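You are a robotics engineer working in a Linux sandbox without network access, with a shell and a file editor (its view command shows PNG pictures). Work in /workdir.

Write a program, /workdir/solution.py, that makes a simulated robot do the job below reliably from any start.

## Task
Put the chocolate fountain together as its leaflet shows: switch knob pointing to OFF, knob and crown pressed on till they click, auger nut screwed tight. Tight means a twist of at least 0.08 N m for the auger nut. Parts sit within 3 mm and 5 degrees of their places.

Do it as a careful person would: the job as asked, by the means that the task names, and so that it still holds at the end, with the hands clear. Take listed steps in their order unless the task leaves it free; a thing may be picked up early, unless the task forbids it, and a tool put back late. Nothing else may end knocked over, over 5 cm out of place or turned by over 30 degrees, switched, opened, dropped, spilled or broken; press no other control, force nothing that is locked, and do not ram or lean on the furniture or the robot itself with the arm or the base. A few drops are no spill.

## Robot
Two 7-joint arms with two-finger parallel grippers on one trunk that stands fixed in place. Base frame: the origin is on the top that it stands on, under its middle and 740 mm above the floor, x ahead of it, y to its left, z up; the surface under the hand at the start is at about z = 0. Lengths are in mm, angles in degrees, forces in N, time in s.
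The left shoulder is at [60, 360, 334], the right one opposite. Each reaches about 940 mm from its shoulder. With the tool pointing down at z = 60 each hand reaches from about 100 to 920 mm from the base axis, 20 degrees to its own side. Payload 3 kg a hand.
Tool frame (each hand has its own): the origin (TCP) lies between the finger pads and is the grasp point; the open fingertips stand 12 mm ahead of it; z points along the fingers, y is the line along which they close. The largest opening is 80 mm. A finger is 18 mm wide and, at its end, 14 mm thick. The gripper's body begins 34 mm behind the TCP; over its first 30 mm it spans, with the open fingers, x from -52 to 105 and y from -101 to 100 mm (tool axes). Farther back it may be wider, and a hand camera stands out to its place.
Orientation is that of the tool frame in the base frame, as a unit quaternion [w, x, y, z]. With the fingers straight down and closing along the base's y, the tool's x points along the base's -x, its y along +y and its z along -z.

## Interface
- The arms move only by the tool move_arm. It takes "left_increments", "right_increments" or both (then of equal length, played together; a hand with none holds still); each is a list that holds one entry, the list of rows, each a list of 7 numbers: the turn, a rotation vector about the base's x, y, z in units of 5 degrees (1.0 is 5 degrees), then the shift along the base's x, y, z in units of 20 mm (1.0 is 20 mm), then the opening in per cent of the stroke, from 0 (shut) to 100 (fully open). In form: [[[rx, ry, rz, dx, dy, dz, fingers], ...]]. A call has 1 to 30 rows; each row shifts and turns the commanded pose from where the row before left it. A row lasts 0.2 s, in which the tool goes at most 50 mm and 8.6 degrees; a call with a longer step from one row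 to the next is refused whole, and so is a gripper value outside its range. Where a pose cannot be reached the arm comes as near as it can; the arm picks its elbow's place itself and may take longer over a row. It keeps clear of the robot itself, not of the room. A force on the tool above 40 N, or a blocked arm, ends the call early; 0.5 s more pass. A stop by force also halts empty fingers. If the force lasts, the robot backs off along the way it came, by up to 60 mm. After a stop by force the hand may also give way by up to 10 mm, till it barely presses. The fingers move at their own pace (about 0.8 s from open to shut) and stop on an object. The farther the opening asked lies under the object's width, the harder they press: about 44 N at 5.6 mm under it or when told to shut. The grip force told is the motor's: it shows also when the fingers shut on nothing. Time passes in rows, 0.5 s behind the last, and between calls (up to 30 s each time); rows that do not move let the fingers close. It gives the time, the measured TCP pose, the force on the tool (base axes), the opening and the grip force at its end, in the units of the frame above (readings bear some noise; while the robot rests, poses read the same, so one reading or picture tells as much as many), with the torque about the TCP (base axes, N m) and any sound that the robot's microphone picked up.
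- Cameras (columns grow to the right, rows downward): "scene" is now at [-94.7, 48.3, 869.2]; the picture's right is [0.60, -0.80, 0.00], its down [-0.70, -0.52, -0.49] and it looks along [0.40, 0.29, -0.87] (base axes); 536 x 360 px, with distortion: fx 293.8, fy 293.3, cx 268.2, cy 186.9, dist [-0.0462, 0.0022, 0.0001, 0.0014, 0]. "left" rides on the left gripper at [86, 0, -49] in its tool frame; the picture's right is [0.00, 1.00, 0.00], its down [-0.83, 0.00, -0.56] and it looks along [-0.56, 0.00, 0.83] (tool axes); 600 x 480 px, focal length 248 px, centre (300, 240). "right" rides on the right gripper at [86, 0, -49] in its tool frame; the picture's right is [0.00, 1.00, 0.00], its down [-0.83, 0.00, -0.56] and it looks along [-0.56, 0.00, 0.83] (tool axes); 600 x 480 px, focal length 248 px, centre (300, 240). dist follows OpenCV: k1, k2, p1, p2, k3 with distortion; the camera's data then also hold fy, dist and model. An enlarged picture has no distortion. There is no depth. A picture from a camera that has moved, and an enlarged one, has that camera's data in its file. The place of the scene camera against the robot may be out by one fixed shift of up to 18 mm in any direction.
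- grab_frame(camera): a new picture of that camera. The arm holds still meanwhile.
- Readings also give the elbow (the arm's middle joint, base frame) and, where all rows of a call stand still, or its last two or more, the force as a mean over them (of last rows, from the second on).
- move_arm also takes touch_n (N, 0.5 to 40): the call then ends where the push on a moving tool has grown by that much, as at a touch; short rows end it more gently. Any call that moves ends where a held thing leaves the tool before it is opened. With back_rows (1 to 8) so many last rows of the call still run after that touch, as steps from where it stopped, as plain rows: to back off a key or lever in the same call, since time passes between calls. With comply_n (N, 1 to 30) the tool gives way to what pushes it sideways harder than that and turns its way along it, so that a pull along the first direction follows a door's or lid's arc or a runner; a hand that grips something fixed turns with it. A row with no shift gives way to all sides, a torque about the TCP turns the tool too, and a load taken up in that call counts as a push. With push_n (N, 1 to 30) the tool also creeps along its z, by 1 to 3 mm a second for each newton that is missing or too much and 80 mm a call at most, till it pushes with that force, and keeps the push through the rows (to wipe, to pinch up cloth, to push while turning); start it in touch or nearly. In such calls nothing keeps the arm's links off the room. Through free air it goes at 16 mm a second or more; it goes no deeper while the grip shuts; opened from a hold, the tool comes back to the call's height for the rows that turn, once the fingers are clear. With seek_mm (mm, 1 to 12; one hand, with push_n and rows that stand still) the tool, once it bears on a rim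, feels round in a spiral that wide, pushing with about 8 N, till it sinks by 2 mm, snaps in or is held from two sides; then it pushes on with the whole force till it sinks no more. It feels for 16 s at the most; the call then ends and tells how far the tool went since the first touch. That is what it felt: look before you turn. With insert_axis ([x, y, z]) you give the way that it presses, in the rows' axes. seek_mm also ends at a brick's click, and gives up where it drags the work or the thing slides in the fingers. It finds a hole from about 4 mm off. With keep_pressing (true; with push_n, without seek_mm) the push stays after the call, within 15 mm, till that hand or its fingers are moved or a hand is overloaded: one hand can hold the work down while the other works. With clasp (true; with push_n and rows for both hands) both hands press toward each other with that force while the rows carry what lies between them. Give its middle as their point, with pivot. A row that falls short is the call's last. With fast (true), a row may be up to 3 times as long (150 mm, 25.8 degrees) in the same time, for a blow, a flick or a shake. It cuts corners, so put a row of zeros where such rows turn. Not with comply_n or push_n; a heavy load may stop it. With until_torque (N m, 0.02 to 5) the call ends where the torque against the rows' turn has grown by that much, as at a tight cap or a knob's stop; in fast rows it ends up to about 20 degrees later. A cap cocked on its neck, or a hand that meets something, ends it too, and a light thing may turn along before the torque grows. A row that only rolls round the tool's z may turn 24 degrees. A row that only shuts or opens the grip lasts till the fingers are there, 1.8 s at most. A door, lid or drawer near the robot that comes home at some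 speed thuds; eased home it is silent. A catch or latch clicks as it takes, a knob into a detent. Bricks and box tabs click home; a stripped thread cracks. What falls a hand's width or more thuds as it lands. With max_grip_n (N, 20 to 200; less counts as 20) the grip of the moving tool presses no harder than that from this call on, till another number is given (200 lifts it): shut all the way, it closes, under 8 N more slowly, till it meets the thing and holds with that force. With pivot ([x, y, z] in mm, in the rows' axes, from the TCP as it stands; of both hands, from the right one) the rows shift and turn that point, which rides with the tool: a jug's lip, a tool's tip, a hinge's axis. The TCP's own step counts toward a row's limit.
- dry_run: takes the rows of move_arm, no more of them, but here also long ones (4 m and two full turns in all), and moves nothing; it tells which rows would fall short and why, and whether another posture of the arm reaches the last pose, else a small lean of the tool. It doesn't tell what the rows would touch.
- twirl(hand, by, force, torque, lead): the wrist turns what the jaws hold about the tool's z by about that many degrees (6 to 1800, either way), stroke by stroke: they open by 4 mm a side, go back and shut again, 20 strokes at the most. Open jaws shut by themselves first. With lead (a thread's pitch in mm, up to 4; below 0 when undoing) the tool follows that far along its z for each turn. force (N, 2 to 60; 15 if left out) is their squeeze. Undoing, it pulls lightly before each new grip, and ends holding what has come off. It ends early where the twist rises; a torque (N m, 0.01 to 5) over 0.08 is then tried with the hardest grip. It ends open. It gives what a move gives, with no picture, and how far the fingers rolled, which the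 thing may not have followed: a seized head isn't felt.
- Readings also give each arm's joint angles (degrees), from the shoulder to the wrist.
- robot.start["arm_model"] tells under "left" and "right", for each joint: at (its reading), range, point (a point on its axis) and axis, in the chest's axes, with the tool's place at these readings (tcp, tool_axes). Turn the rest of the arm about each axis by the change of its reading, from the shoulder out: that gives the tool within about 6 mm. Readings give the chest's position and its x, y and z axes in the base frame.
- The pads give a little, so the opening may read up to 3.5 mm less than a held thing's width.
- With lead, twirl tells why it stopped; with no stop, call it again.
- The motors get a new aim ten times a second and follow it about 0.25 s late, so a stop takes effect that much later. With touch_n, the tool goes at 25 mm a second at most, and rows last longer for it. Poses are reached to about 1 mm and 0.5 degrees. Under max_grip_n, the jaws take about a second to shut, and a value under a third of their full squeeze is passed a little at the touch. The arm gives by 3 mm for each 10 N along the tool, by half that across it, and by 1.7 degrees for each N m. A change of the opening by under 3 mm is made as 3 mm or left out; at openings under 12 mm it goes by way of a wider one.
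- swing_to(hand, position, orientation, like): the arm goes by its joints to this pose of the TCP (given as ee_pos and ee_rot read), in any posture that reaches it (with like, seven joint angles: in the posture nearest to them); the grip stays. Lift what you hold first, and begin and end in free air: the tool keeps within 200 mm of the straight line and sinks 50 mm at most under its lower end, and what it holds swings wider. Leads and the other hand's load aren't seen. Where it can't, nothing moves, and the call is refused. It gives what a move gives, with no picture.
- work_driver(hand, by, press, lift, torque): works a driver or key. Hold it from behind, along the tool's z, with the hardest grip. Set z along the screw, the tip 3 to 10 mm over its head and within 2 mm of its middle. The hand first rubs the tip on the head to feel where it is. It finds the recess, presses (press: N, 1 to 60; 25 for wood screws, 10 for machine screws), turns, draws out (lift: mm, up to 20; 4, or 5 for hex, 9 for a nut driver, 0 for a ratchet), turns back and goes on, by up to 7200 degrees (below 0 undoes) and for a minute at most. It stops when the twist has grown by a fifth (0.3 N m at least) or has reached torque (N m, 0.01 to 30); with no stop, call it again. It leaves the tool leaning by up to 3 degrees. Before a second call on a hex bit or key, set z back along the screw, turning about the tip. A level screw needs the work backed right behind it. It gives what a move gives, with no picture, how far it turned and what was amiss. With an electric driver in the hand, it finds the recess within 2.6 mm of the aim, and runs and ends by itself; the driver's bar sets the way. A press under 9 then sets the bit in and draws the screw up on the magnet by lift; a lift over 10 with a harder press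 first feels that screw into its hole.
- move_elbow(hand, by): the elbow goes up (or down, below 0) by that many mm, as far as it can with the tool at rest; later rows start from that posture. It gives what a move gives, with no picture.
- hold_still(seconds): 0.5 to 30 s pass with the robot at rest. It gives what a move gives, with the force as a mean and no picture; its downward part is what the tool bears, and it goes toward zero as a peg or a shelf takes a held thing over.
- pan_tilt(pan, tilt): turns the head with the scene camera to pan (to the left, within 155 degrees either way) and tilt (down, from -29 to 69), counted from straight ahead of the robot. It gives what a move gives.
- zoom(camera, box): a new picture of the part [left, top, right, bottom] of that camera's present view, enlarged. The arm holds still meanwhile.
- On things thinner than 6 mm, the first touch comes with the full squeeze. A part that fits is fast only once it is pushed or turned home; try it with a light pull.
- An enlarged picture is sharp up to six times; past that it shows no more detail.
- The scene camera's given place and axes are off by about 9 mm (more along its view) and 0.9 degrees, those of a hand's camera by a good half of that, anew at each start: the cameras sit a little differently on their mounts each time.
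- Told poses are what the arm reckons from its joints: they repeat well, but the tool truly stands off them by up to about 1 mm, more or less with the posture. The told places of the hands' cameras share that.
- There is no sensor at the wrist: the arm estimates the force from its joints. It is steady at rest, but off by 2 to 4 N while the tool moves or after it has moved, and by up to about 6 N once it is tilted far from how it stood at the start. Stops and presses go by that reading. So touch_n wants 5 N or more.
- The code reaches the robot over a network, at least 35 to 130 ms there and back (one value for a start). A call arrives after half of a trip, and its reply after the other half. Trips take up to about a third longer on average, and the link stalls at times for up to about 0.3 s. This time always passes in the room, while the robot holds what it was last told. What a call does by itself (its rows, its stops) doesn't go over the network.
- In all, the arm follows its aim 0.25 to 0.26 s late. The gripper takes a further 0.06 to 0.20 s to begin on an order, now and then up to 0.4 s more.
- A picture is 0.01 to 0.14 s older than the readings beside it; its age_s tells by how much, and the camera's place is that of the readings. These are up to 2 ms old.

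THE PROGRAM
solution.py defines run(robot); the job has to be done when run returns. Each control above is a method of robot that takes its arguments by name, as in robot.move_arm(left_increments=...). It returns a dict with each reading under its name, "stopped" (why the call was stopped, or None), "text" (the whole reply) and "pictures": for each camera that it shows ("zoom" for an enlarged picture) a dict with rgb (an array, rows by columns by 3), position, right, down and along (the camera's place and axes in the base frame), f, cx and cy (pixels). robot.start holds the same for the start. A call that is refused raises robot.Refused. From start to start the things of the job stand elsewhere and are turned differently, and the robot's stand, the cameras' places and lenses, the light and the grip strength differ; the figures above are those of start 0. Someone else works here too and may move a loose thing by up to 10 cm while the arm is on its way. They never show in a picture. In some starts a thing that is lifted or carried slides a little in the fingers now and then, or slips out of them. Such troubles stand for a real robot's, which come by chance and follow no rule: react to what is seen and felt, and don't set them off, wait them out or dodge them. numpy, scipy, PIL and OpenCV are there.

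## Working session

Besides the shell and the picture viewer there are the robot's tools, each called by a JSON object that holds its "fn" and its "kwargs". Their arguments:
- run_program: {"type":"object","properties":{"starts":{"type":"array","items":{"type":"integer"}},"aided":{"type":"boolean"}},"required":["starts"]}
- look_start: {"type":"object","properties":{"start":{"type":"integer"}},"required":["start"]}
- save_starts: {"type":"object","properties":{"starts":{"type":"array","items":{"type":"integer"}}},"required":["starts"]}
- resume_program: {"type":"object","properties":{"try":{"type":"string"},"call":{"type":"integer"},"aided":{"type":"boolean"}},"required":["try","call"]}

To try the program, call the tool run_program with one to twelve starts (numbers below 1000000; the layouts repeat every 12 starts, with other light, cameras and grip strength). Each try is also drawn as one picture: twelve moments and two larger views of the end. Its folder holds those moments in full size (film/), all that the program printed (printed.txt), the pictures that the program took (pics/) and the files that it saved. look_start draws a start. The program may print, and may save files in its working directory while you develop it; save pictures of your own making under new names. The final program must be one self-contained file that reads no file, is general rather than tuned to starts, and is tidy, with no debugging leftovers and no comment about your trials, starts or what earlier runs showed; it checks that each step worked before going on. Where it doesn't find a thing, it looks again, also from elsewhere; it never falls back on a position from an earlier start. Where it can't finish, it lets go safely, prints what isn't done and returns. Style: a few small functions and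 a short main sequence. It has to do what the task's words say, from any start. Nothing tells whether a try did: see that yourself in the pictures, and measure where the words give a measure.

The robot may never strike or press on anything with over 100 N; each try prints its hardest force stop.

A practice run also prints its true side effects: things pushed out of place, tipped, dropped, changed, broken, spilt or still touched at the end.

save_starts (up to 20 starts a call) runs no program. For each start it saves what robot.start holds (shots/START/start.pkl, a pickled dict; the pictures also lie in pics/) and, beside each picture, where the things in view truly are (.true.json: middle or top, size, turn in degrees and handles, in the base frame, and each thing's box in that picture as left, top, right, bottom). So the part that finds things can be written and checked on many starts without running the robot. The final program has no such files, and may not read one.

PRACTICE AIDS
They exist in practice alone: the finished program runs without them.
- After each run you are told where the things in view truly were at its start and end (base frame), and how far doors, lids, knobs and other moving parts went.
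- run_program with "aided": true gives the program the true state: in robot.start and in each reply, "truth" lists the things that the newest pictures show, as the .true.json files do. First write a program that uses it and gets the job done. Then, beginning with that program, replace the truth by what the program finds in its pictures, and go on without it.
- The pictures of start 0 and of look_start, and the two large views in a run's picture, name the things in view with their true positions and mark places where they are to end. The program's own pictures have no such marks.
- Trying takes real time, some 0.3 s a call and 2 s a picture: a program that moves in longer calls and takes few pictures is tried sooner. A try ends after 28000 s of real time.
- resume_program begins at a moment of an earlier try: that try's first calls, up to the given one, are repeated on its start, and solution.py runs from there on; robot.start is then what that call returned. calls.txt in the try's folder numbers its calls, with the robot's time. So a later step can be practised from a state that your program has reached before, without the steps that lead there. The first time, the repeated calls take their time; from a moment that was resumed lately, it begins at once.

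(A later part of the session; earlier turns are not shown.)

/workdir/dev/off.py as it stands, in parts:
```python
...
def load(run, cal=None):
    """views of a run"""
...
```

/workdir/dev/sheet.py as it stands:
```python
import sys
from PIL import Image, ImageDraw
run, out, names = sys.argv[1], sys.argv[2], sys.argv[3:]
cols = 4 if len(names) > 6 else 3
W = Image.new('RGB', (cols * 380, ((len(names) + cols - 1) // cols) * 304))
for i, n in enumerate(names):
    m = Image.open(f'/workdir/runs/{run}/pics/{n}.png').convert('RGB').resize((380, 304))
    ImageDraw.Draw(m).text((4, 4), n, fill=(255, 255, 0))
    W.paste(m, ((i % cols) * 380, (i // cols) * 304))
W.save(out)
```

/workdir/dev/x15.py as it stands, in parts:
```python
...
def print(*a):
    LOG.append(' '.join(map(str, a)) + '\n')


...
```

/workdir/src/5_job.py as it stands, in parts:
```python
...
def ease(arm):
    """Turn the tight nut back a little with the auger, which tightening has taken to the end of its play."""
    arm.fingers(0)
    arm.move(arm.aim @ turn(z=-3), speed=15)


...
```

```bash
cd /workdir && sed -i 's/arm.move(arm.aim @ turn(z=-3), speed=15)/arm.move(arm.aim @ turn(z=-2.5), speed=15)/' src/5_job.py && dev/build.sh && cp solution.py dev/solution_079.py && cp -r src dev/src_079 && diff dev/solution_077.py solution.py; awk 'length>120' solution.py | wc -l; grep -cE "open\(|pickle|truth|imwrite|np\.load" solution.py
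```

```text
1538 solution.py
1409a1410,1415
> def ease(arm):
>     """Turn the tight nut back a little with the auger, which tightening has taken to the end of its play."""
>     arm.fingers(0)
>     arm.move(arm.aim @ turn(z=-2.5), speed=15)
> 
> 
1416a1423,1424
>     if part is NUT and part in cell.fastened:
>         ease(arm)
0
0
```

{"fn": "run_program", "kwargs": {"starts": [8000,8013,8026,8039,8052,8065,8078,8091,8104,8117,8130,8143]}}

```text
start 8000: the program ran to its end; ended at 761 s after 444 calls; force stops 0; side effects: none; picture: runs/079_start8000/film.png
truly, at the start (base frame, mm): fountain base middle [316.0, 471.0, 40.0], turned -91.0 degrees; steel basin middle [385.0, 690.0, 22.0], turned -65.0 degrees; auger middle [180.0, 654.0, 79.0], turned -81.0 degrees; tower middle [202.0, 754.0, 65.0], turned -71.0 degrees; large tier middle [404.0, 312.0, 13.0], turned -94.0 degrees; medium tier middle [249.0, 327.0, 13.0], turned -90.0 degrees; small tier middle [310.0, 195.0, 12.0], turned -90.0 degrees; switch knob middle [125.0, 226.0, 9.0], turned -22.0 degrees; crown middle [392.0, 152.0, 9.0], turned -55.0 degrees; auger nut middle [204.0, 581.0, 12.0], turned -103.0 degrees; pump leaflet middle [589.0, 140.0, 133.0], turned -90.0 degrees; drying stand middle [180.0, 654.0, 12.0], turned -101.0 degrees; thumb nut middle [309.0, -76.0, 123.0], turned -90.0 degrees; thumb nut middle [265.0, 1.0, 123.0], turned -90.0 degrees; clamp ring middle [265.0, -39.0, 116.0], turned -90.0 degrees; pump housing middle [265.0, -67.0, 97.0], turned -90.0 degrees
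truly, at the end (base frame, mm): fountain base middle [344.0, 481.0, 40.0], turned -89.0 degrees; steel basin middle [371.0, 482.0, 74.0], turned -89.0 degrees; auger middle [371.0, 482.0, 133.0], turned -90.0 degrees; tower middle [379.0, 481.0, 120.0], turned -89.0 degrees; large tier middle [371.0, 481.0, 108.0], turned -64.0 degrees; medium tier middle [371.0, 481.0, 135.0], turned -27.0 degrees; small tier middle [371.0, 481.0, 159.0], turned -49.0 degrees; switch knob middle [269.0, 480.0, 35.0], turned -89.0 degrees; crown middle [371.0, 481.0, 185.0], turned 3.0 degrees; auger nut middle [371.0, 482.0, 203.0], turned -129.0 degrees; thumb nut middle [309.0, -76.0, 123.0], turned -90.0 degrees; drying stand middle [180.0, 654.0, 12.0], turned -101.0 degrees; thumb nut middle [221.0, -76.0, 123.0], turned -90.0 degrees; clamp ring middle [265.0, -39.0, 116.0], turned -90.0 degrees; pump housing middle [265.0, -67.0, 97.0], turned -90.0 degrees; coin trap middle [265.0, -50.0, 86.0], turned -90.0 degrees
Trouble: the large tier is not where it was expected.

start 8013: the program ran to its end; ended at 675 s after 405 calls; force stops 0; side effects: none; picture: runs/079_start8013/film.png
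truly, at the start (base frame, mm): fountain base middle [352.0, 480.0, 40.0], turned -91.0 degrees; steel basin middle [386.0, 692.0, 22.0], turned -68.0 degrees; auger middle [215.0, 649.0, 79.0], turned -76.0 degrees; tower middle [202.0, 794.0, 65.0], turned -52.0 degrees; large tier middle [400.0, 312.0, 13.0], turned -94.0 degrees; medium tier middle [232.0, 315.0, 13.0], turned -77.0 degrees; small tier middle [310.0, 195.0, 12.0], turned -90.0 degrees; switch knob middle [215.0, 218.0, 9.0], turned -48.0 degrees; crown middle [439.0, 192.0, 9.0], turned -95.0 degrees; auger nut middle [154.0, 492.0, 12.0], turned -67.0 degrees; thumb nut middle [309.0, -76.0, 123.0], turned -90.0 degrees; pump leaflet middle [589.0, 140.0, 133.0], turned -90.0 degrees; thumb nut middle [265.0, 1.0, 123.0], turned -90.0 degrees; clamp ring middle [265.0, -39.0, 116.0], turned -90.0 degrees; pump housing middle [265.0, -67.0, 97.0], turned -90.0 degrees; thumb nut middle [221.0, -76.0, 123.0], turned -90.0 degrees
truly, at the end (base frame, mm): fountain base middle [352.0, 480.0, 40.0], turned -91.0 degrees; steel basin middle [378.0, 480.0, 74.0], turned -91.0 degrees; auger middle [379.0, 480.0, 133.0], turned -93.0 degrees; tower middle [387.0, 479.0, 120.0], turned -91.0 degrees; large tier middle [379.0, 479.0, 108.0], turned -65.0 degrees; medium tier middle [378.0, 478.0, 135.0], turned -15.0 degrees; small tier middle [378.0, 479.0, 159.0], turned -32.0 degrees; switch knob middle [277.0, 482.0, 35.0], turned -91.0 degrees; crown middle [378.0, 479.0, 185.0], turned -59.0 degrees; auger nut middle [379.0, 480.0, 203.0], turned -134.0 degrees; thumb nut middle [309.0, -76.0, 123.0], turned -90.0 degrees; drying stand middle [215.0, 649.0, 12.0], turned -96.0 degrees;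 thumb nut middle [221.0, -76.0, 123.0], turned -90.0 degrees; clamp ring middle [265.0, -39.0, 116.0], turned -90.0 degrees; pump housing middle [265.0, -67.0, 97.0], turned -90.0 degrees; lock cap middle [265.0, -50.0, 94.0], turned -90.0 degrees

start 8026: the program ran to its end; ended at 675 s after 386 calls; force stops 0; side effects: none; picture: runs/079_start8026/film.png
truly, at the start (base frame, mm): fountain base middle [355.0, 476.0, 40.0], turned -85.0 degrees; steel basin middle [382.0, 703.0, 22.0], turned -72.0 degrees; tower middle [234.0, 812.0, 65.0], turned -17.0 degrees; large tier middle [400.0, 310.0, 13.0], turned -90.0 degrees; medium tier middle [234.0, 307.0, 13.0], turned -102.0 degrees; small tier middle [310.0, 195.0, 12.0], turned -90.0 degrees; switch knob middle [163.0, 190.0, 9.0], turned -35.0 degrees; crown middle [440.0, 188.0, 9.0], turned -73.0 degrees; auger nut middle [221.0, 619.0, 12.0], turned -89.0 degrees; pump leaflet middle [589.0, 140.0, 133.0], turned -90.0 degrees; fountain leaflet middle [589.0, 570.0, 133.0], turned -90.0 degrees; feeder leaflet middle [791.0, 320.0, 133.0], turned 90.0 degrees; prize wheel leaflet middle [675.0, -187.0, 133.0], turned 0.0 degrees; thumb nut middle [309.0, -76.0, 123.0], turned -90.0 degrees; thumb nut middle [265.0, 1.0, 123.0], turned -90.0 degrees; clamp ring middle [265.0, -39.0, 116.0], turned -90.0 degrees
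truly, at the end (base frame, mm): fountain base middle [355.0, 476.0, 40.0], turned -85.0 degrees; steel basin middle [383.0, 479.0, 74.0], turned -84.0 degrees; auger middle [383.0, 479.0, 133.0], turned -86.0 degrees; tower middle [391.0, 480.0, 120.0], turned -84.0 degrees; large tier middle [382.0, 479.0, 108.0], turned -117.0 degrees; medium tier middle [383.0, 480.0, 135.0], turned -62.0 degrees; small tier middle [382.0, 479.0, 159.0], turned -56.0 degrees; switch knob middle [281.0, 470.0, 35.0], turned -85.0 degrees; crown middle [383.0, 480.0, 185.0], turned -37.0 degrees; auger nut middle [383.0, 479.0, 203.0], turned -111.0 degrees; thumb nut middle [309.0, -76.0, 123.0], turned -90.0 degrees; thumb nut middle [221.0, -76.0, 123.0], turned -90.0 degrees; clamp ring middle [265.0, -39.0, 116.0], turned -90.0 degrees; pump housing middle [265.0, -67.0, 97.0], turned -90.0 degrees; lock cap middle [265.0, -50.0, 94.0], turned -90.0 degrees; drying stand middle [146.0, 596.0, 12.0], turned -66.0 degrees

start 8039: the program ran to its end; ended at 702 s after 399 calls; force stops 0; side effects: none; picture: runs/079_start8039/film.png
truly, at the start (base frame, mm): fountain base middle [355.0, 481.0, 40.0], turned -89.0 degrees; steel basin middle [385.0, 690.0, 22.0], turned -65.0 degrees; auger middle [147.0, 621.0, 79.0], turned -42.0 degrees; tower middle [222.0, 766.0, 65.0], turned -42.0 degrees; large tier middle [390.0, 316.0, 13.0], turned -85.0 degrees; medium tier middle [221.0, 333.0, 13.0], turned -98.0 degrees; small tier middle [310.0, 195.0, 12.0], turned -90.0 degrees; switch knob middle [231.0, 196.0, 9.0], turned 4.0 degrees; crown middle [403.0, 138.0, 9.0], turned -91.0 degrees; auger nut middle [174.0, 524.0, 12.0], turned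 -102.0 degrees; pump leaflet middle [589.0, 140.0, 133.0], turned -90.0 degrees; thumb nut middle [309.0, -76.0, 123.0], turned -90.0 degrees; prize wheel leaflet middle [675.0, -187.0, 133.0], turned 0.0 degrees; drying stand middle [147.0, 621.0, 12.0], turned -62.0 degrees; thumb nut middle [265.0, 1.0, 123.0], turned -90.0 degrees; clamp ring middle [265.0, -39.0, 116.0], turned -90.0 degrees
truly, at the end (base frame, mm): fountain base middle [355.0, 481.0, 40.0], turned -89.0 degrees; steel basin middle [383.0, 481.0, 74.0], turned -88.0 degrees; auger middle [383.0, 481.0, 133.0], turned -90.0 degrees; tower middle [391.0, 481.0, 120.0], turned -88.0 degrees; large tier middle [383.0, 481.0, 108.0], turned -55.0 degrees; medium tier middle [383.0, 482.0, 135.0], turned -70.0 degrees; small tier middle [384.0, 482.0, 159.0], turned -55.0 degrees; switch knob middle [281.0, 479.0, 35.0], turned -89.0 degrees; crown middle [383.0, 481.0, 185.0], turned -27.0 degrees; auger nut middle [383.0, 481.0, 203.0], turned 169.0 degrees; thumb nut middle [309.0, -76.0, 123.0], turned -90.0 degrees; thumb nut middle [221.0, -76.0, 123.0], turned -90.0 degrees; clamp ring middle [265.0, -39.0, 116.0], turned -90.0 degrees; drying stand middle [147.0, 621.0, 12.0], turned -62.0 degrees; pump housing middle [265.0, -67.0, 97.0], turned -90.0 degrees; lock cap middle [265.0, -50.0, 94.0], turned -90.0 degrees

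start 8052: the program ran to its end; ended at 698 s after 397 calls; force stops 0; side effects: none; picture: runs/079_start8052/film.png
truly, at the start (base frame, mm): fountain base middle [334.0, 467.0, 40.0], turned -92.0 degrees; steel basin middle [385.0, 690.0, 22.0], turned -65.0 degrees; auger middle [199.0, 650.0, 79.0], turned -86.0 degrees; tower middle [236.0, 808.0, 65.0], turned -31.0 degrees; large tier middle [400.0, 310.0, 13.0], turned -90.0 degrees; medium tier middle [217.0, 311.0, 13.0], turned -100.0 degrees; small tier middle [310.0, 195.0, 12.0], turned -90.0 degrees; switch knob middle [110.0, 253.0, 9.0], turned -20.0 degrees; crown middle [402.0, 175.0, 9.0], turned -70.0 degrees; auger nut middle [175.0, 554.0, 12.0], turned -99.0 degrees; pump leaflet middle [589.0, 140.0, 133.0], turned -90.0 degrees; thumb nut middle [309.0, -76.0, 123.0], turned -90.0 degrees; thumb nut middle [265.0, 1.0, 123.0], turned -90.0 degrees; drying stand middle [199.0, 650.0, 12.0], turned -106.0 degrees; clamp ring middle [265.0, -39.0, 116.0], turned -90.0 degrees; prize wheel leaflet middle [675.0, -186.0, 133.0], turned 0.0 degrees
truly, at the end (base frame, mm): fountain base middle [334.0, 467.0, 40.0], turned -92.0 degrees; steel basin middle [362.0, 466.0, 74.0], turned -91.0 degrees; auger middle [362.0, 466.0, 133.0], turned 178.0 degrees; tower middle [371.0, 466.0, 120.0], turned -92.0 degrees; large tier middle [362.0, 467.0, 108.0], turned -34.0 degrees; medium tier middle [362.0, 466.0, 135.0], turned -42.0 degrees; small tier middle [363.0, 466.0, 159.0], turned -32.0 degrees; switch knob middle [260.0, 469.0, 35.0], turned -92.0 degrees; crown middle [363.0, 467.0, 185.0], turned -14.0 degrees; auger nut middle [362.0, 466.0, 203.0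], turned 177.0 degrees; thumb nut middle [309.0, -76.0, 123.0], turned -90.0 degrees; drying stand middle [199.0, 650.0, 12.0], turned -106.0 degrees; thumb nut middle [221.0, -76.0, 123.0], turned -90.0 degrees; clamp ring middle [265.0, -39.0, 116.0], turned -90.0 degrees; pump housing middle [265.0, -67.0, 97.0], turned -90.0 degrees; lock cap middle [265.0, -50.0, 94.0], turned -90.0 degrees

start 8065: the program ran to its end; ended at 717 s after 400 calls; force stops 0; side effects: none; picture: runs/079_start8065/film.png
truly, at the start (base frame, mm): fountain base middle [345.0, 480.0, 40.0], turned -94.0 degrees; steel basin middle [385.0, 690.0, 22.0], turned -65.0 degrees; auger middle [223.0, 688.0, 79.0], turned -52.0 degrees; tower middle [121.0, 655.0, 65.0], turned -57.0 degrees; large tier middle [400.0, 310.0, 13.0], turned -90.0 degrees; medium tier middle [269.0, 330.0, 13.0], turned -95.0 degrees; small tier middle [310.0, 195.0, 12.0], turned -90.0 degrees; switch knob middle [170.0, 248.0, 9.0], turned 8.0 degrees; crown middle [416.0, 200.0, 9.0], turned -81.0 degrees; auger nut middle [185.0, 471.0, 12.0], turned -77.0 degrees; pump leaflet middle [589.0, 140.0, 133.0], turned -90.0 degrees; thumb nut middle [309.0, -76.0, 123.0], turned -90.0 degrees; thumb nut middle [265.0, 1.0, 123.0], turned -90.0 degrees; drying stand middle [223.0, 688.0, 12.0], turned -72.0 degrees; prize wheel leaflet middle [675.0, -187.0, 133.0], turned 0.0 degrees; clamp ring middle [265.0, -39.0, 116.0], turned -90.0 degrees
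truly, at the end (base frame, mm): fountain base middle [345.0, 480.0, 40.0], turned -93.0 degrees; steel basin middle [372.0, 478.0, 74.0], turned -93.0 degrees; auger middle [372.0, 478.0, 133.0], turned -95.0 degrees; tower middle [380.0, 477.0, 120.0], turned -93.0 degrees; large tier middle [372.0, 477.0, 108.0], turned -30.0 degrees; medium tier middle [372.0, 477.0, 135.0], turned -38.0 degrees; small tier middle [372.0, 477.0, 159.0], turned -31.0 degrees; switch knob middle [270.0, 485.0, 35.0], turned -93.0 degrees; crown middle [372.0, 477.0, 185.0], turned -28.0 degrees; auger nut middle [372.0, 478.0, 203.0], turned -104.0 degrees; thumb nut middle [309.0, -76.0, 123.0], turned -90.0 degrees; drying stand middle [223.0, 688.0, 12.0], turned -72.0 degrees; thumb nut middle [221.0, -76.0, 123.0], turned -90.0 degrees; clamp ring middle [265.0, -39.0, 116.0], turned -90.0 degrees; pump housing middle [265.0, -67.0, 97.0], turned -90.0 degrees; lock cap middle [265.0, -50.0, 94.0], turned -90.0 degrees

start 8078: the program ran to its end; ended at 777 s after 435 calls; force stops 0; side effects: none; picture: runs/079_start8078/film.png
truly, at the start (base frame, mm): fountain base middle [357.0, 466.0, 40.0], turned -89.0 degrees; steel basin middle [385.0, 690.0, 22.0], turned -65.0 degrees; tower middle [367.0, 831.0, 65.0], turned -39.0 degrees; large tier middle [400.0, 310.0, 13.0], turned -90.0 degrees; medium tier middle [208.0, 315.0, 13.0], turned -103.0 degrees; small tier middle [310.0, 195.0, 12.0], turned -90.0 degrees; switch knob middle [208.0, 216.0, 9.0], turned -46.0 degrees; crown middle [449.0, 160.0, 9.0], turned -75.0 degrees; pump leaflet middle [589.0, 140.0, 133.0], turned -90.0 degrees; prize wheel leaflet middle [675.0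, -187.0, 133.0], turned 0.0 degrees; fountain leaflet middle [589.0, 570.0, 133.0], turned -90.0 degrees; thumb nut middle [309.0, -76.0, 123.0], turned -90.0 degrees; feeder leaflet middle [791.0, 320.0, 133.0], turned 90.0 degrees; thumb nut middle [265.0, 1.0, 123.0], turned -90.0 degrees; gable middle [953.0, 90.0, 66.0], turned 180.0 degrees; clamp ring middle [265.0, -39.0, 116.0], turned -90.0 degrees
truly, at the end (base frame, mm): fountain base middle [354.0, 462.0, 40.0], turned -87.0 degrees; steel basin middle [381.0, 463.0, 74.0], turned -87.0 degrees; auger middle [381.0, 463.0, 133.0], turned -84.0 degrees; tower middle [389.0, 464.0, 120.0], turned -86.0 degrees; large tier middle [380.0, 463.0, 108.0], turned -116.0 degrees; medium tier middle [381.0, 463.0, 135.0], turned -38.0 degrees; small tier middle [380.0, 463.0, 159.0], turned -52.0 degrees; switch knob middle [279.0, 458.0, 35.0], turned -87.0 degrees; crown middle [381.0, 463.0, 185.0], turned -74.0 degrees; auger nut middle [381.0, 463.0, 203.0], turned -34.0 degrees; thumb nut middle [309.0, -76.0, 123.0], turned -90.0 degrees; drying stand middle [219.0, 636.0, 12.0], turned -113.0 degrees; thumb nut middle [221.0, -76.0, 123.0], turned -90.0 degrees; clamp ring middle [265.0, -39.0, 116.0], turned -90.0 degrees; pump housing middle [265.0, -67.0, 97.0], turned -90.0 degrees; lock cap middle [265.0, -50.0, 94.0], turned -90.0 degrees
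Trouble: the base is not where it was expected.

start 8091: the program ran to its end; ended at 682 s after 397 calls; force stops 0; side effects: none; picture: runs/079_start8091/film.png
truly, at the start (base frame, mm): fountain base middle [357.0, 477.0, 40.0], turned -96.0 degrees; steel basin middle [385.0, 690.0, 22.0], turned -65.0 degrees; large tier middle [400.0, 310.0, 13.0], turned -90.0 degrees; medium tier middle [215.0, 317.0, 13.0], turned -82.0 degrees; small tier middle [310.0, 195.0, 12.0], turned -90.0 degrees; switch knob middle [100.0, 240.0, 9.0], turned 0.0 degrees; crown middle [439.0, 185.0, 9.0], turned -76.0 degrees; pump leaflet middle [589.0, 140.0, 133.0], turned -90.0 degrees; fountain leaflet middle [589.0, 570.0, 133.0], turned -90.0 degrees; prize wheel leaflet middle [675.0, -187.0, 133.0], turned 0.0 degrees; thumb nut middle [309.0, -76.0, 123.0], turned -90.0 degrees; thumb nut middle [265.0, 1.0, 123.0], turned -90.0 degrees; clamp ring middle [265.0, -39.0, 116.0], turned -90.0 degrees; coin trap middle [265.0, -50.0, 86.0], turned -90.0 degrees; pump housing middle [265.0, -67.0, 97.0], turned -90.0 degrees; thumb nut middle [221.0, -76.0, 123.0], turned -90.0 degrees
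truly, at the end (base frame, mm): fountain base middle [357.0, 477.0, 40.0], turned -96.0 degrees; steel basin middle [384.0, 474.0, 74.0], turned -95.0 degrees; auger middle [385.0, 474.0, 133.0], turned -95.0 degrees; tower middle [381.0, 481.0, 120.0], turned 24.0 degrees; large tier middle [384.0, 474.0, 108.0], turned -107.0 degrees; medium tier middle [385.0, 474.0, 135.0], turned -60.0 degrees; small tier middle [385.0, 474.0, 159.0], turned -30.0 degrees; switch knob middle [283.0, 485.0, 35.0], turned -96.0 degrees; crown middle [385.0, 474.0, 185.0], turned -50.0 degrees; auger nut middle [385.0, 474.0, 203.0], turned 142.0 degrees; thumb nut middle [309.0, -76.0, 123.0], turned -90.0 degrees; drying stand middle [174.0, 642.0, 12.0], turned -79.0 degrees; thumb nut middle [221.0, -76.0, 123.0], turned -90.0 degrees; clamp ring middle [265.0, -39.0, 116.0], turned -90.0 degrees; pump housing middle [265.0, -67.0, 97.0], turned -90.0 degrees; lock cap middle [265.0, -50.0, 94.0], turned -90.0 degrees

start 8104: the program ran to its end; ended at 667 s after 396 calls; force stops 0; side effects: none; picture: runs/079_start8104/film.png
truly, at the start (base frame, mm): fountain base middle [351.0, 479.0, 40.0], turned -96.0 degrees; steel basin middle [385.0, 690.0, 22.0], turned -65.0 degrees; auger middle [233.0, 641.0, 79.0], turned -64.0 degrees; large tier middle [400.0, 310.0, 13.0], turned -90.0 degrees; medium tier middle [263.0, 315.0, 13.0], turned -80.0 degrees; small tier middle [310.0, 195.0, 12.0], turned -90.0 degrees; switch knob middle [168.0, 284.0, 9.0], turned -39.0 degrees; crown middle [446.0, 157.0, 9.0], turned -67.0 degrees; auger nut middle [194.0, 560.0, 12.0], turned -106.0 degrees; pump leaflet middle [589.0, 140.0, 133.0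], turned -90.0 degrees; drying stand middle [233.0, 641.0, 12.0], turned -84.0 degrees; fountain leaflet middle [589.0, 570.0, 133.0], turned -90.0 degrees; thumb nut middle [309.0, -76.0, 123.0], turned -90.0 degrees; thumb nut middle [265.0, 1.0, 123.0], turned -90.0 degrees; prize wheel leaflet middle [675.0, -187.0, 133.0], turned 0.0 degrees; clamp ring middle [265.0, -39.0, 116.0], turned -90.0 degrees
truly, at the end (base frame, mm): fountain base middle [351.0, 479.0, 40.0], turned -96.0 degrees; steel basin middle [378.0, 476.0, 74.0], turned -95.0 degrees; auger middle [378.0, 476.0, 133.0], turned -94.0 degrees; tower middle [386.0, 474.0, 120.0], turned -95.0 degrees; large tier middle [378.0, 475.0, 108.0], turned -93.0 degrees; medium tier middle [377.0, 475.0, 135.0], turned -28.0 degrees; small tier middle [377.0, 475.0, 159.0], turned -37.0 degrees; switch knob middle [277.0, 486.0, 35.0], turned -95.0 degrees; crown middle [378.0, 475.0, 185.0], turned -41.0 degrees; auger nut middle [378.0, 476.0, 203.0], turned -137.0 degrees; thumb nut middle [309.0, -76.0, 123.0], turned -90.0 degrees; drying stand middle [233.0, 641.0, 12.0], turned -84.0 degrees; thumb nut middle [221.0, -76.0, 123.0], turned -90.0 degrees; clamp ring middle [265.0, -39.0, 116.0], turned -90.0 degrees; pump housing middle [265.0, -67.0, 97.0], turned -90.0 degrees; lock cap middle [265.0, -50.0, 94.0], turned -90.0 degrees

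start 8117: the program ran to its end; ended at 689 s after 417 calls; force stops 0; side effects: none; picture: runs/079_start8117/film.png
truly, at the start (base frame, mm): fountain base middle [355.0, 470.0, 40.0], turned -87.0 degrees; steel basin middle [385.0, 690.0, 22.0], turned -65.0 degrees; auger middle [192.0, 628.0, 79.0], turned -78.0 degrees; tower middle [314.0, 837.0, 65.0], turned -58.0 degrees; large tier middle [400.0, 310.0, 13.0], turned -90.0 degrees; medium tier middle [258.0, 304.0, 13.0], turned -85.0 degrees; small tier middle [310.0, 195.0, 12.0], turned -90.0 degrees; switch knob middle [133.0, 256.0, 9.0], turned -13.0 degrees; crown middle [391.0, 209.0, 9.0], turned -82.0 degrees; auger nut middle [190.0, 501.0, 12.0], turned -107.0 degrees; pump leaflet middle [589.0, 140.0, 133.0], turned -90.0 degrees; prize wheel leaflet middle [675.0, -187.0, 133.0], turned 0.0 degrees; drying stand middle [192.0, 628.0, 12.0], turned -98.0 degrees; thumb nut middle [309.0, -76.0, 123.0], turned -90.0 degrees; thumb nut middle [265.0, 1.0, 123.0], turned -90.0 degrees; clamp ring middle [265.0, -39.0, 116.0], turned -90.0 degrees
truly, at the end (base frame, mm): fountain base middle [328.0, 532.0, 40.0], turned -78.0 degrees; steel basin middle [354.0, 538.0, 74.0], turned 42.0 degrees; auger middle [354.0, 538.0, 133.0], turned -75.0 degrees; tower middle [361.0, 539.0, 120.0], turned -78.0 degrees; large tier middle [353.0, 538.0, 108.0], turned -49.0 degrees; medium tier middle [353.0, 537.0, 135.0], turned 17.0 degrees; small tier middle [353.0, 538.0, 159.0], turned -20.0 degrees; switch knob middle [255.0, 516.0, 35.0], turned -78.0 degrees; crown middle [353.0, 538.0, 185.0], turned -8.0 degrees; auger nut middle [354.0, 538.0, 203.0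], turned -153.0 degrees; thumb nut middle [309.0, -76.0, 123.0], turned -90.0 degrees; drying stand middle [192.0, 628.0, 12.0], turned -98.0 degrees; thumb nut middle [221.0, -76.0, 123.0], turned -90.0 degrees; clamp ring middle [265.0, -39.0, 116.0], turned -90.0 degrees; pump housing middle [265.0, -67.0, 97.0], turned -90.0 degrees; lock cap middle [265.0, -50.0, 94.0], turned -90.0 degrees
Trouble: the base is not where it was expected.

start 8130: the program ran to its end; ended at 709 s after 420 calls; force stops 0; side effects: none; picture: runs/079_start8130/film.png
truly, at the start (base frame, mm): fountain base middle [353.0, 481.0, 40.0], turned -94.0 degrees; steel basin middle [385.0, 690.0, 22.0], turned -65.0 degrees; auger middle [217.0, 645.0, 79.0], turned -66.0 degrees; tower middle [155.0, 745.0, 65.0], turned -5.0 degrees; large tier middle [400.0, 310.0, 13.0], turned -90.0 degrees; medium tier middle [260.0, 299.0, 13.0], turned -89.0 degrees; small tier middle [310.0, 195.0, 12.0], turned -90.0 degrees; switch knob middle [139.0, 257.0, 9.0], turned -24.0 degrees; crown middle [408.0, 203.0, 9.0], turned -92.0 degrees; auger nut middle [171.0, 430.0, 12.0], turned -95.0 degrees; pump leaflet middle [589.0, 140.0, 133.0], turned -90.0 degrees; thumb nut middle [309.0, -76.0, 123.0], turned -90.0 degrees; thumb nut middle [265.0, 1.0, 123.0], turned -90.0 degrees; clamp ring middle [265.0, -39.0, 116.0], turned -90.0 degrees; pump housing middle [265.0, -67.0, 97.0], turned -90.0 degrees; thumb nut middle [221.0, -76.0, 123.0], turned -90.0 degrees
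truly, at the end (base frame, mm): fountain base middle [353.0, 481.0, 40.0], turned -94.0 degrees; steel basin middle [381.0, 479.0, 74.0], turned -94.0 degrees; auger middle [381.0, 480.0, 133.0], turned -95.0 degrees; tower middle [389.0, 478.0, 120.0], turned -94.0 degrees; large tier middle [380.0, 478.0, 108.0], turned -68.0 degrees; medium tier middle [381.0, 479.0, 135.0], turned -32.0 degrees; small tier middle [381.0, 479.0, 159.0], turned -28.0 degrees; switch knob middle [279.0, 486.0, 35.0], turned -93.0 degrees; crown middle [381.0, 479.0, 185.0], turned -36.0 degrees; auger nut middle [381.0, 480.0, 203.0], turned -136.0 degrees; thumb nut middle [309.0, -76.0, 123.0], turned -90.0 degrees; drying stand middle [217.0, 645.0, 12.0], turned -86.0 degrees; thumb nut middle [221.0, -76.0, 123.0], turned -90.0 degrees; clamp ring middle [265.0, -39.0, 116.0], turned -90.0 degrees; pump housing middle [265.0, -67.0, 97.0], turned -90.0 degrees; lock cap middle [265.0, -50.0, 94.0], turned -90.0 degrees

start 8143: the program ran to its end; ended at 772 s after 438 calls; force stops 0; side effects: none; picture: runs/079_start8143/film.png
truly, at the start (base frame, mm): fountain base middle [338.0, 490.0, 40.0], turned -90.0 degrees; steel basin middle [385.0, 690.0, 22.0], turned -65.0 degrees; auger middle [220.0, 659.0, 79.0], turned -71.0 degrees; tower middle [116.0, 635.0, 65.0], turned -36.0 degrees; large tier middle [386.0, 336.0, 13.0], turned -92.0 degrees; medium tier middle [195.0, 337.0, 13.0], turned -87.0 degrees; small tier middle [301.0, 213.0, 12.0], turned -96.0 degrees; switch knob middle [135.0, 210.0, 9.0], turned -33.0 degrees; crown middle [418.0, 232.0, 9.0], turned -108.0 degrees; auger nut middle [198.0, 523.0, 12.0], turned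 -85.0 degrees; pump leaflet middle [589.0, 140.0, 133.0], turned -90.0 degrees; thumb nut middle [309.0, -76.0, 123.0], turned -90.0 degrees; thumb nut middle [265.0, 1.0, 123.0], turned -90.0 degrees; clamp ring middle [265.0, -39.0, 116.0], turned -90.0 degrees; prize wheel leaflet middle [675.0, -187.0, 133.0], turned 0.0 degrees; drying stand middle [220.0, 659.0, 12.0], turned -91.0 degrees
truly, at the end (base frame, mm): fountain base middle [367.0, 493.0, 40.0], turned -91.0 degrees; steel basin middle [395.0, 493.0, 74.0], turned -91.0 degrees; auger middle [395.0, 493.0, 133.0], turned -93.0 degrees; tower middle [403.0, 492.0, 120.0], turned -91.0 degrees; large tier middle [395.0, 493.0, 108.0], turned -147.0 degrees; medium tier middle [396.0, 492.0, 135.0], turned -117.0 degrees; small tier middle [396.0, 492.0, 159.0], turned -43.0 degrees; switch knob middle [293.0, 495.0, 35.0], turned -91.0 degrees; crown middle [395.0, 493.0, 185.0], turned -105.0 degrees; auger nut middle [395.0, 493.0, 203.0], turned -177.0 degrees; thumb nut middle [309.0, -76.0, 123.0], turned -90.0 degrees; drying stand middle [220.0, 659.0, 12.0], turned -91.0 degrees; thumb nut middle [221.0, -76.0, 123.0], turned -90.0 degrees; clamp ring middle [265.0, -39.0, 116.0], turned -90.0 degrees; pump housing middle [265.0, -67.0, 97.0], turned -90.0 degrees; lock cap middle [265.0, -50.0, 94.0], turned -90.0 degrees
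Trouble: the large tier slipped out of the fingers.
```

```bash
cd /workdir && ls runs/079_start8143/pics | grep png | tr '\n' ' '; echo; python3 - <<'E'
import json,glob
for f in sorted(glob.glob('/workdir/runs/079_start8143/pics/*_zoom.json'))[:22]:
    d=json.load(open(f)); print(f[-13:], [round(x) for x in d['position']])
print()
for f in sorted(glob.glob('/workdir/runs/077_start5143/pics/*_zoom.json'))[:16]:
    d=json.load(open(f)); print(f[-13:], [round(x) for x in d['position']])
E
```

```text
000_left.png 000_right.png 000_scene.png 007_left.png 010_left.png 014_left.png 018_zoom.png 023_zoom.png 027_zoom.png 032_zoom.png 046_left.png 049_left.png 053_left.png 059_zoom.png 063_zoom.png 081_zoom.png 084_zoom.png 090_zoom.png 094_zoom.png 096_zoom.png 111_zoom.png 123_left.png 127_left.png 130_left.png 135_zoom.png 139_zoom.png 142_zoom.png 148_zoom.png 152_zoom.png 159_zoom.png 164_left.png 167_left.png 170_left.png 175_zoom.png 178_zoom.png 184_zoom.png 187_zoom.png 189_zoom.png 195_zoom.png 199_left.png 202_left.png 206_left.png 210_zoom.png 213_zoom.png 219_zoom.png 222_zoom.png 224_zoom.png 236_zoom.png 240_left.png 243_left.png 246_left.png 251_zoom.png 261_left.png 265_left.png 268_left.png 271_zoom.png 276_zoom.png 281_zoom.png 286_zoom.png 289_zoom.png 291_zoom.png 299_zoom.png 303_zoom.png 314_zoom.png 318_left.png 321_left.png 324_left.png 330_zoom.png 345_zoom.png 350_zoom.png 353_zoom.png 355_zoom.png 361_zoom.png 365_left.png 368_left.png 371_left.png 375_zoom.png 381_zoom.png 384_zoom.png 386_zoom.png 391_zoom.png 395_left.png 398_left.png 401_left.png 406_zoom.png 411_zoom.png 414_zoom.png 416_zoom.png 430_zoom.png 434_left.png 437_left.png 440_left.png 445_zoom.png 460_zoom.png 465_zoom.png 468_zoom.png 470_zoom.png 484_zoom.png 
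018_zoom.json [334, 573, 160]
023_zoom.json [402, 414, 159]
027_zoom.json [402, 415, 280]
032_zoom.json [335, 573, 278]
059_zoom.json [117, 234, 150]
063_zoom.json [116, 234, 151]
081_zoom.json [224, 734, 130]
084_zoom.json [225, 736, 130]
090_zoom.json [225, 736, 130]
094_zoom.json [254, 494, 170]
096_zoom.json [230, 495, 145]
111_zoom.json [230, 495, 159]
135_zoom.json [336, 554, 166]
139_zoom.json [315, 739, 130]
142_zoom.json [316, 739, 130]
148_zoom.json [315, 739, 130]
152_zoom.json [354, 568, 159]
159_zoom.json [353, 569, 182]
175_zoom.json [153, 619, 244]
178_zoom.json [156, 615, 244]
184_zoom.json [158, 613, 244]
187_zoom.json [344, 478, 300]

018_zoom.json [334, 575, 159]
023_zoom.json [403, 417, 159]
027_zoom.json [402, 417, 280]
032_zoom.json [334, 575, 279]
058_zoom.json [117, 236, 151]
062_zoom.json [121, 224, 153]
080_zoom.json [209, 743, 142]
083_zoom.json [211, 748, 143]
089_zoom.json [211, 749, 143]
093_zoom.json [239, 490, 183]
095_zoom.json [217, 492, 158]
113_zoom.json [218, 476, 169]
137_zoom.json [297, 451, 178]
141_zoom.json [314, 660, 142]
145_zoom.json [314, 657, 143]
150_zoom.json [314, 657, 142]
```

View /workdir/runs/079_start8143/film.png

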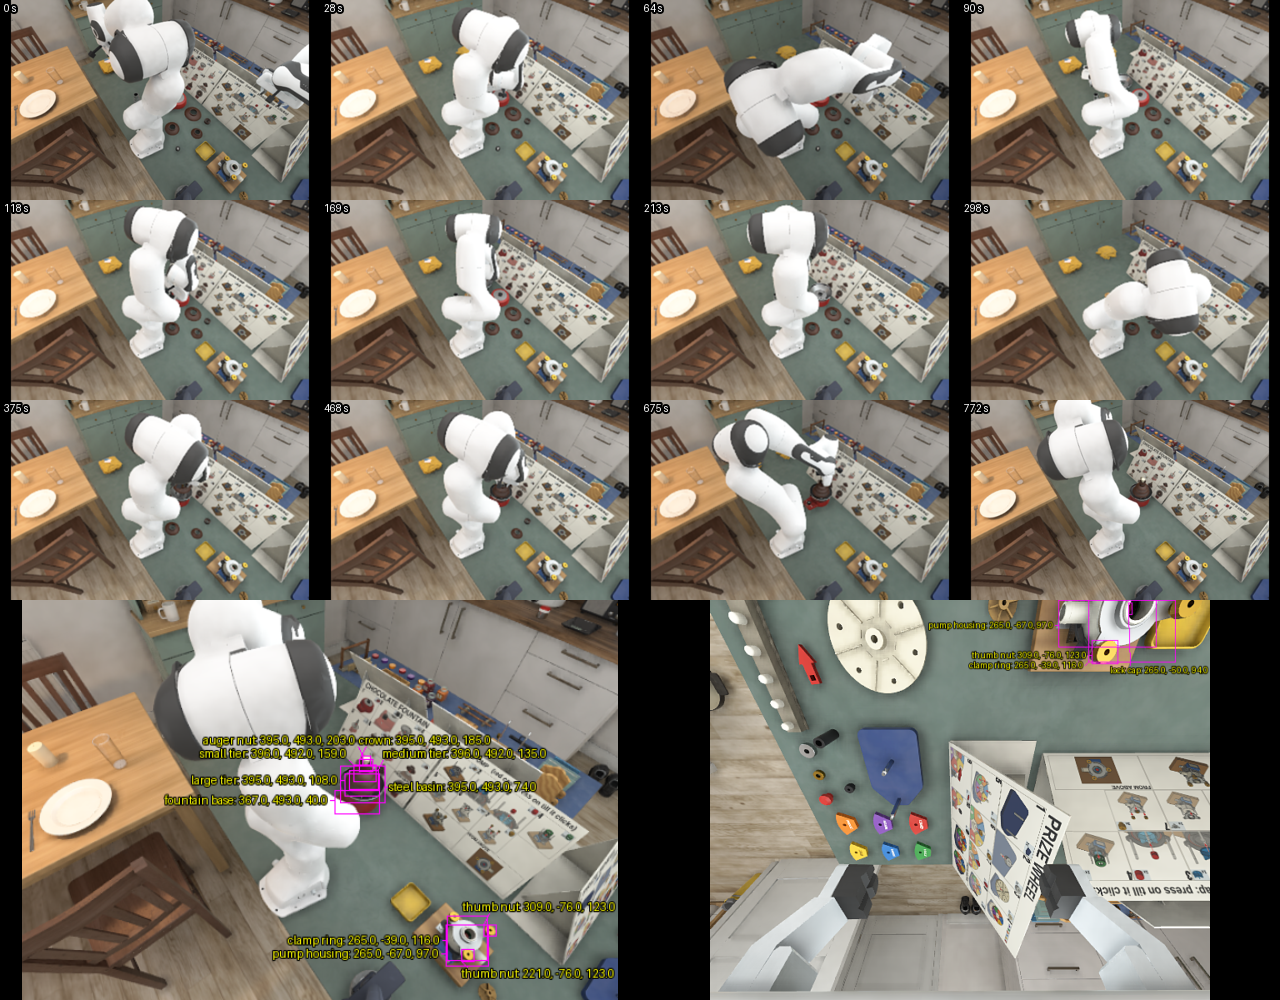

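```bash
cd /workdir && python3 dev/sheet.py 079_start8143 dev/s8143.png 049_left 127_left 167_left 202_left 243_left 265_left 321_left 368_left 222_zoom 224_zoom 236_zoom 271_zoom 289_zoom 299_zoom 303_zoom 314_zoom; sed -n '175,290p' runs/079_start8143/calls.txt | awk '{printf "%s:%s:%s ", $1,$2,$4}'
```

```text
175:237.2:move_arm 176:237.3:grab_frame 177:241.1:move_arm 178:241.3:dry_run 179:245.3:move_arm 180:245.4:zoom 181:246.1:dry_run 182:247.3:move_arm 183:247.4:zoom 184:248.5:move_arm 185:251.1:move_arm 186:252.2:move_arm 187:254.4:move_arm 188:254.5:zoom 189:255.1:dry_run 190:258.1:move_arm 191:258.2:zoom 192:260.3:move_arm 193:260.4:zoom 194:262.0:move_arm 195:263.0:move_arm 196:264.0:move_arm 197:265.1:move_arm 198:271.7:move_arm 199:276.9:move_arm 200:277.7:move_arm 201:278.7:move_arm 202:280.3:move_arm 203:280.4:zoom 204:281.9:move_arm 205:282.1:dry_run 206:284.3:move_arm 207:284.4:grab_frame 208:284.6:dry_run 209:287.3:move_arm 210:287.4:grab_frame 211:287.6:dry_run 212:290.9:move_arm 213:290.9:grab_frame 214:294.2:move_arm 215:294.4:dry_run 216:298.0:move_arm 217:298.1:zoom 218:299.1:move_arm 219:301.2:move_arm 220:303.0:move_arm 221:304.8:move_arm 222:306.0:move_arm 223:307.2:move_arm 224:308.6:move_arm 225:308.8:dry_run 226:312.6:move_arm 227:312.7:grab_frame 228:313.0:dry_run 229:315.2:move_arm 230:315.3:grab_frame 231:315.6:dry_run 232:318.1:move_arm 233:318.2:grab_frame 234:321.0:dry_run 235:325.8:move_arm 236:326.0:zoom 237:326.3:dry_run 238:332.9:move_arm 239:335.7:move_arm 240:335.8:zoom 241:348.0:move_arm 242:348.2:dry_run 243:351.1:move_arm 244:351.2:zoom 245:352.2:move_arm 246:354.2:move_arm 247:355.9:move_arm 248:357.7:move_arm 249:357.8:zoom 250:358.4:dry_run 251:363.2:move_arm 252:363.3:zoom 253:365.7:move_arm 254:365.8:zoom 255:367.4:move_arm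 256:368.4:move_arm 257:369.4:move_arm 258:374.6:move_arm 259:375.6:move_arm 260:377.1:move_arm 261:377.2:zoom 262:378.4:move_arm 263:378.6:dry_run 264:382.4:move_arm 265:382.7:zoom 266:384.6:move_arm 267:384.8:dry_run 268:391.4:move_arm 269:392.8:move_arm 270:396.6:move_arm 271:398.4:move_arm 272:399.8:move_arm 273:400.1:dry_run 274:402.7:move_arm 275:402.8:zoom 276:403.8:move_arm 277:404.0:dry_run 278:407.2:move_arm 279:407.3:grab_frame 280:407.6:dry_run 281:409.6:move_arm 282:409.7:grab_frame 283:409.9:dry_run 284:412.7:move_arm 285:412.8:grab_frame 286:415.7:move_arm 287:417.1:move_arm 288:417.3:dry_run 289:420.2:move_arm 290:420.3:zoom 
```

View /workdir/dev/s8143.png

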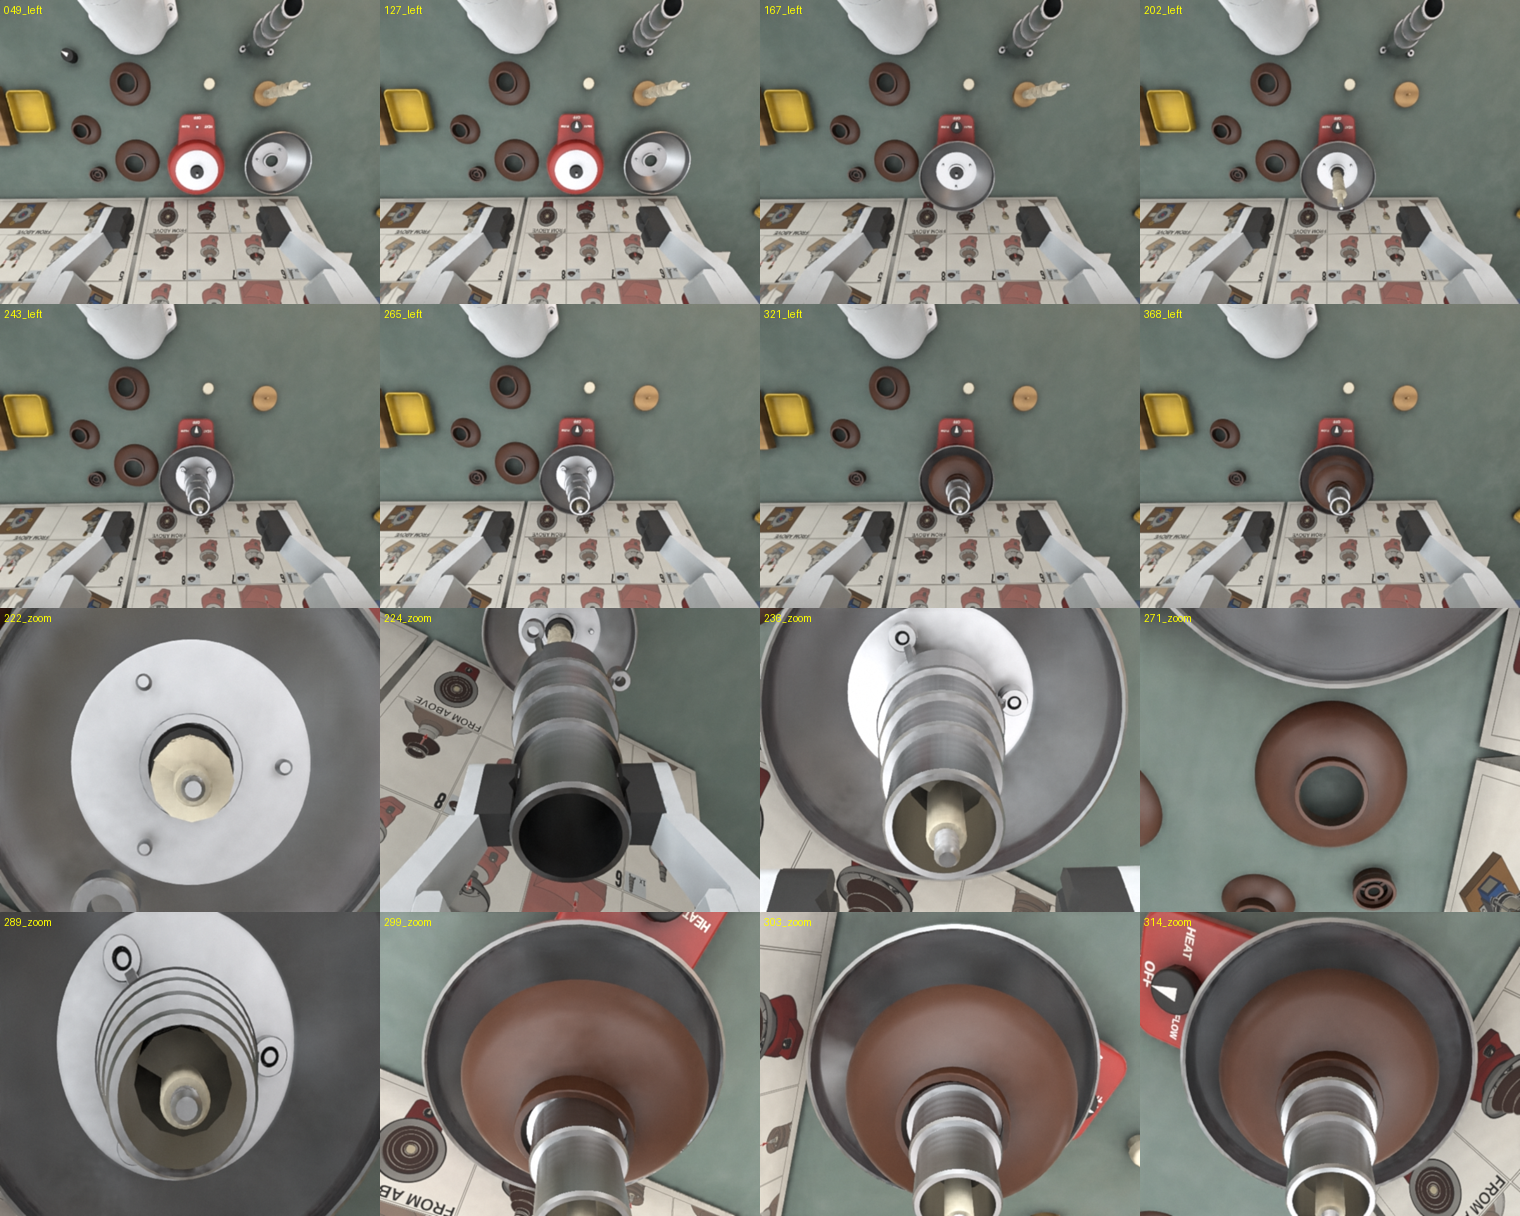

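```bash
cd /workdir && python3 dev/sheet.py 079_start8143 dev/s8143b.png 010_left 018_zoom 023_zoom 027_zoom 032_zoom 049_left; sed -n '12,44p' runs/079_start8143/calls.txt | awk '{printf "%s:%s:%s ", $1,$2,$4}'; echo; sed -n '12,44p' runs/077_start5143/calls.txt | awk '{printf "%s:%s:%s ", $1,$2,$4}'; cmp solution.py dev/solution_079.py && cmp solution.py runs/079_start8143/solution.py && echo pure
```

```text
12:14.5:grab_frame 13:17.6:dry_run 14:20.8:move_arm 15:20.9:zoom 16:21.4:dry_run 17:28.0:move_arm 18:30.8:move_arm 19:30.9:zoom 20:31.4:dry_run 21:34.3:move_arm 22:34.4:zoom 23:34.9:dry_run 24:41.5:move_arm 25:44.3:move_arm 26:44.4:zoom 27:46.1:move_arm 28:47.2:move_arm 29:48.4:move_arm 30:49.5:move_arm 31:50.6:move_arm 32:51.6:move_arm 33:52.7:move_arm 34:54.5:move_arm 35:54.7:dry_run 36:58.2:move_arm 37:58.3:grab_frame 38:58.6:dry_run 39:61.0:move_arm 40:61.1:grab_frame 41:61.4:dry_run 42:64.0:move_arm 43:64.2:grab_frame 44:68.2:move_arm 
12:14.4:grab_frame 13:17.7:dry_run 14:20.9:move_arm 15:20.9:zoom 16:21.4:dry_run 17:28.0:move_arm 18:30.7:move_arm 19:30.8:zoom 20:31.1:dry_run 21:33.9:move_arm 22:33.9:zoom 23:34.4:dry_run 24:40.9:move_arm 25:43.7:move_arm 26:43.7:zoom 27:45.3:move_arm 28:46.5:move_arm 29:47.8:move_arm 30:49.0:move_arm 31:50.1:move_arm 32:51.0:move_arm 33:52.1:move_arm 34:53.4:move_arm 35:53.5:dry_run 36:56.8:move_arm 37:56.8:grab_frame 38:57.0:dry_run 39:59.4:move_arm 40:59.4:grab_frame 41:59.7:dry_run 42:62.2:move_arm 43:62.3:grab_frame 44:66.2:move_arm pure
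```

View /workdir/dev/s8143b.png

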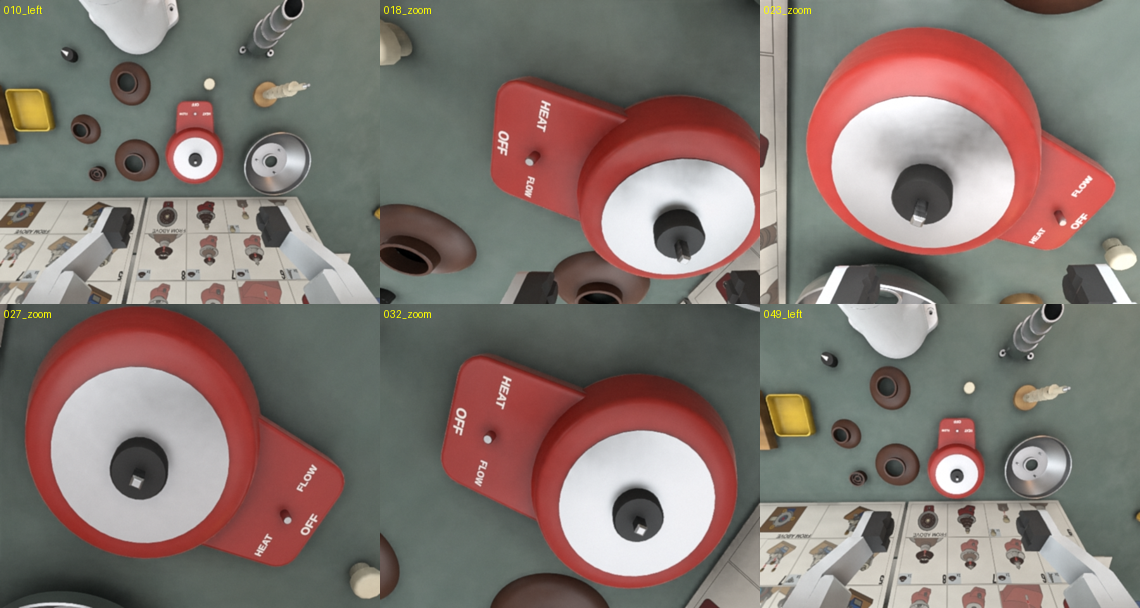

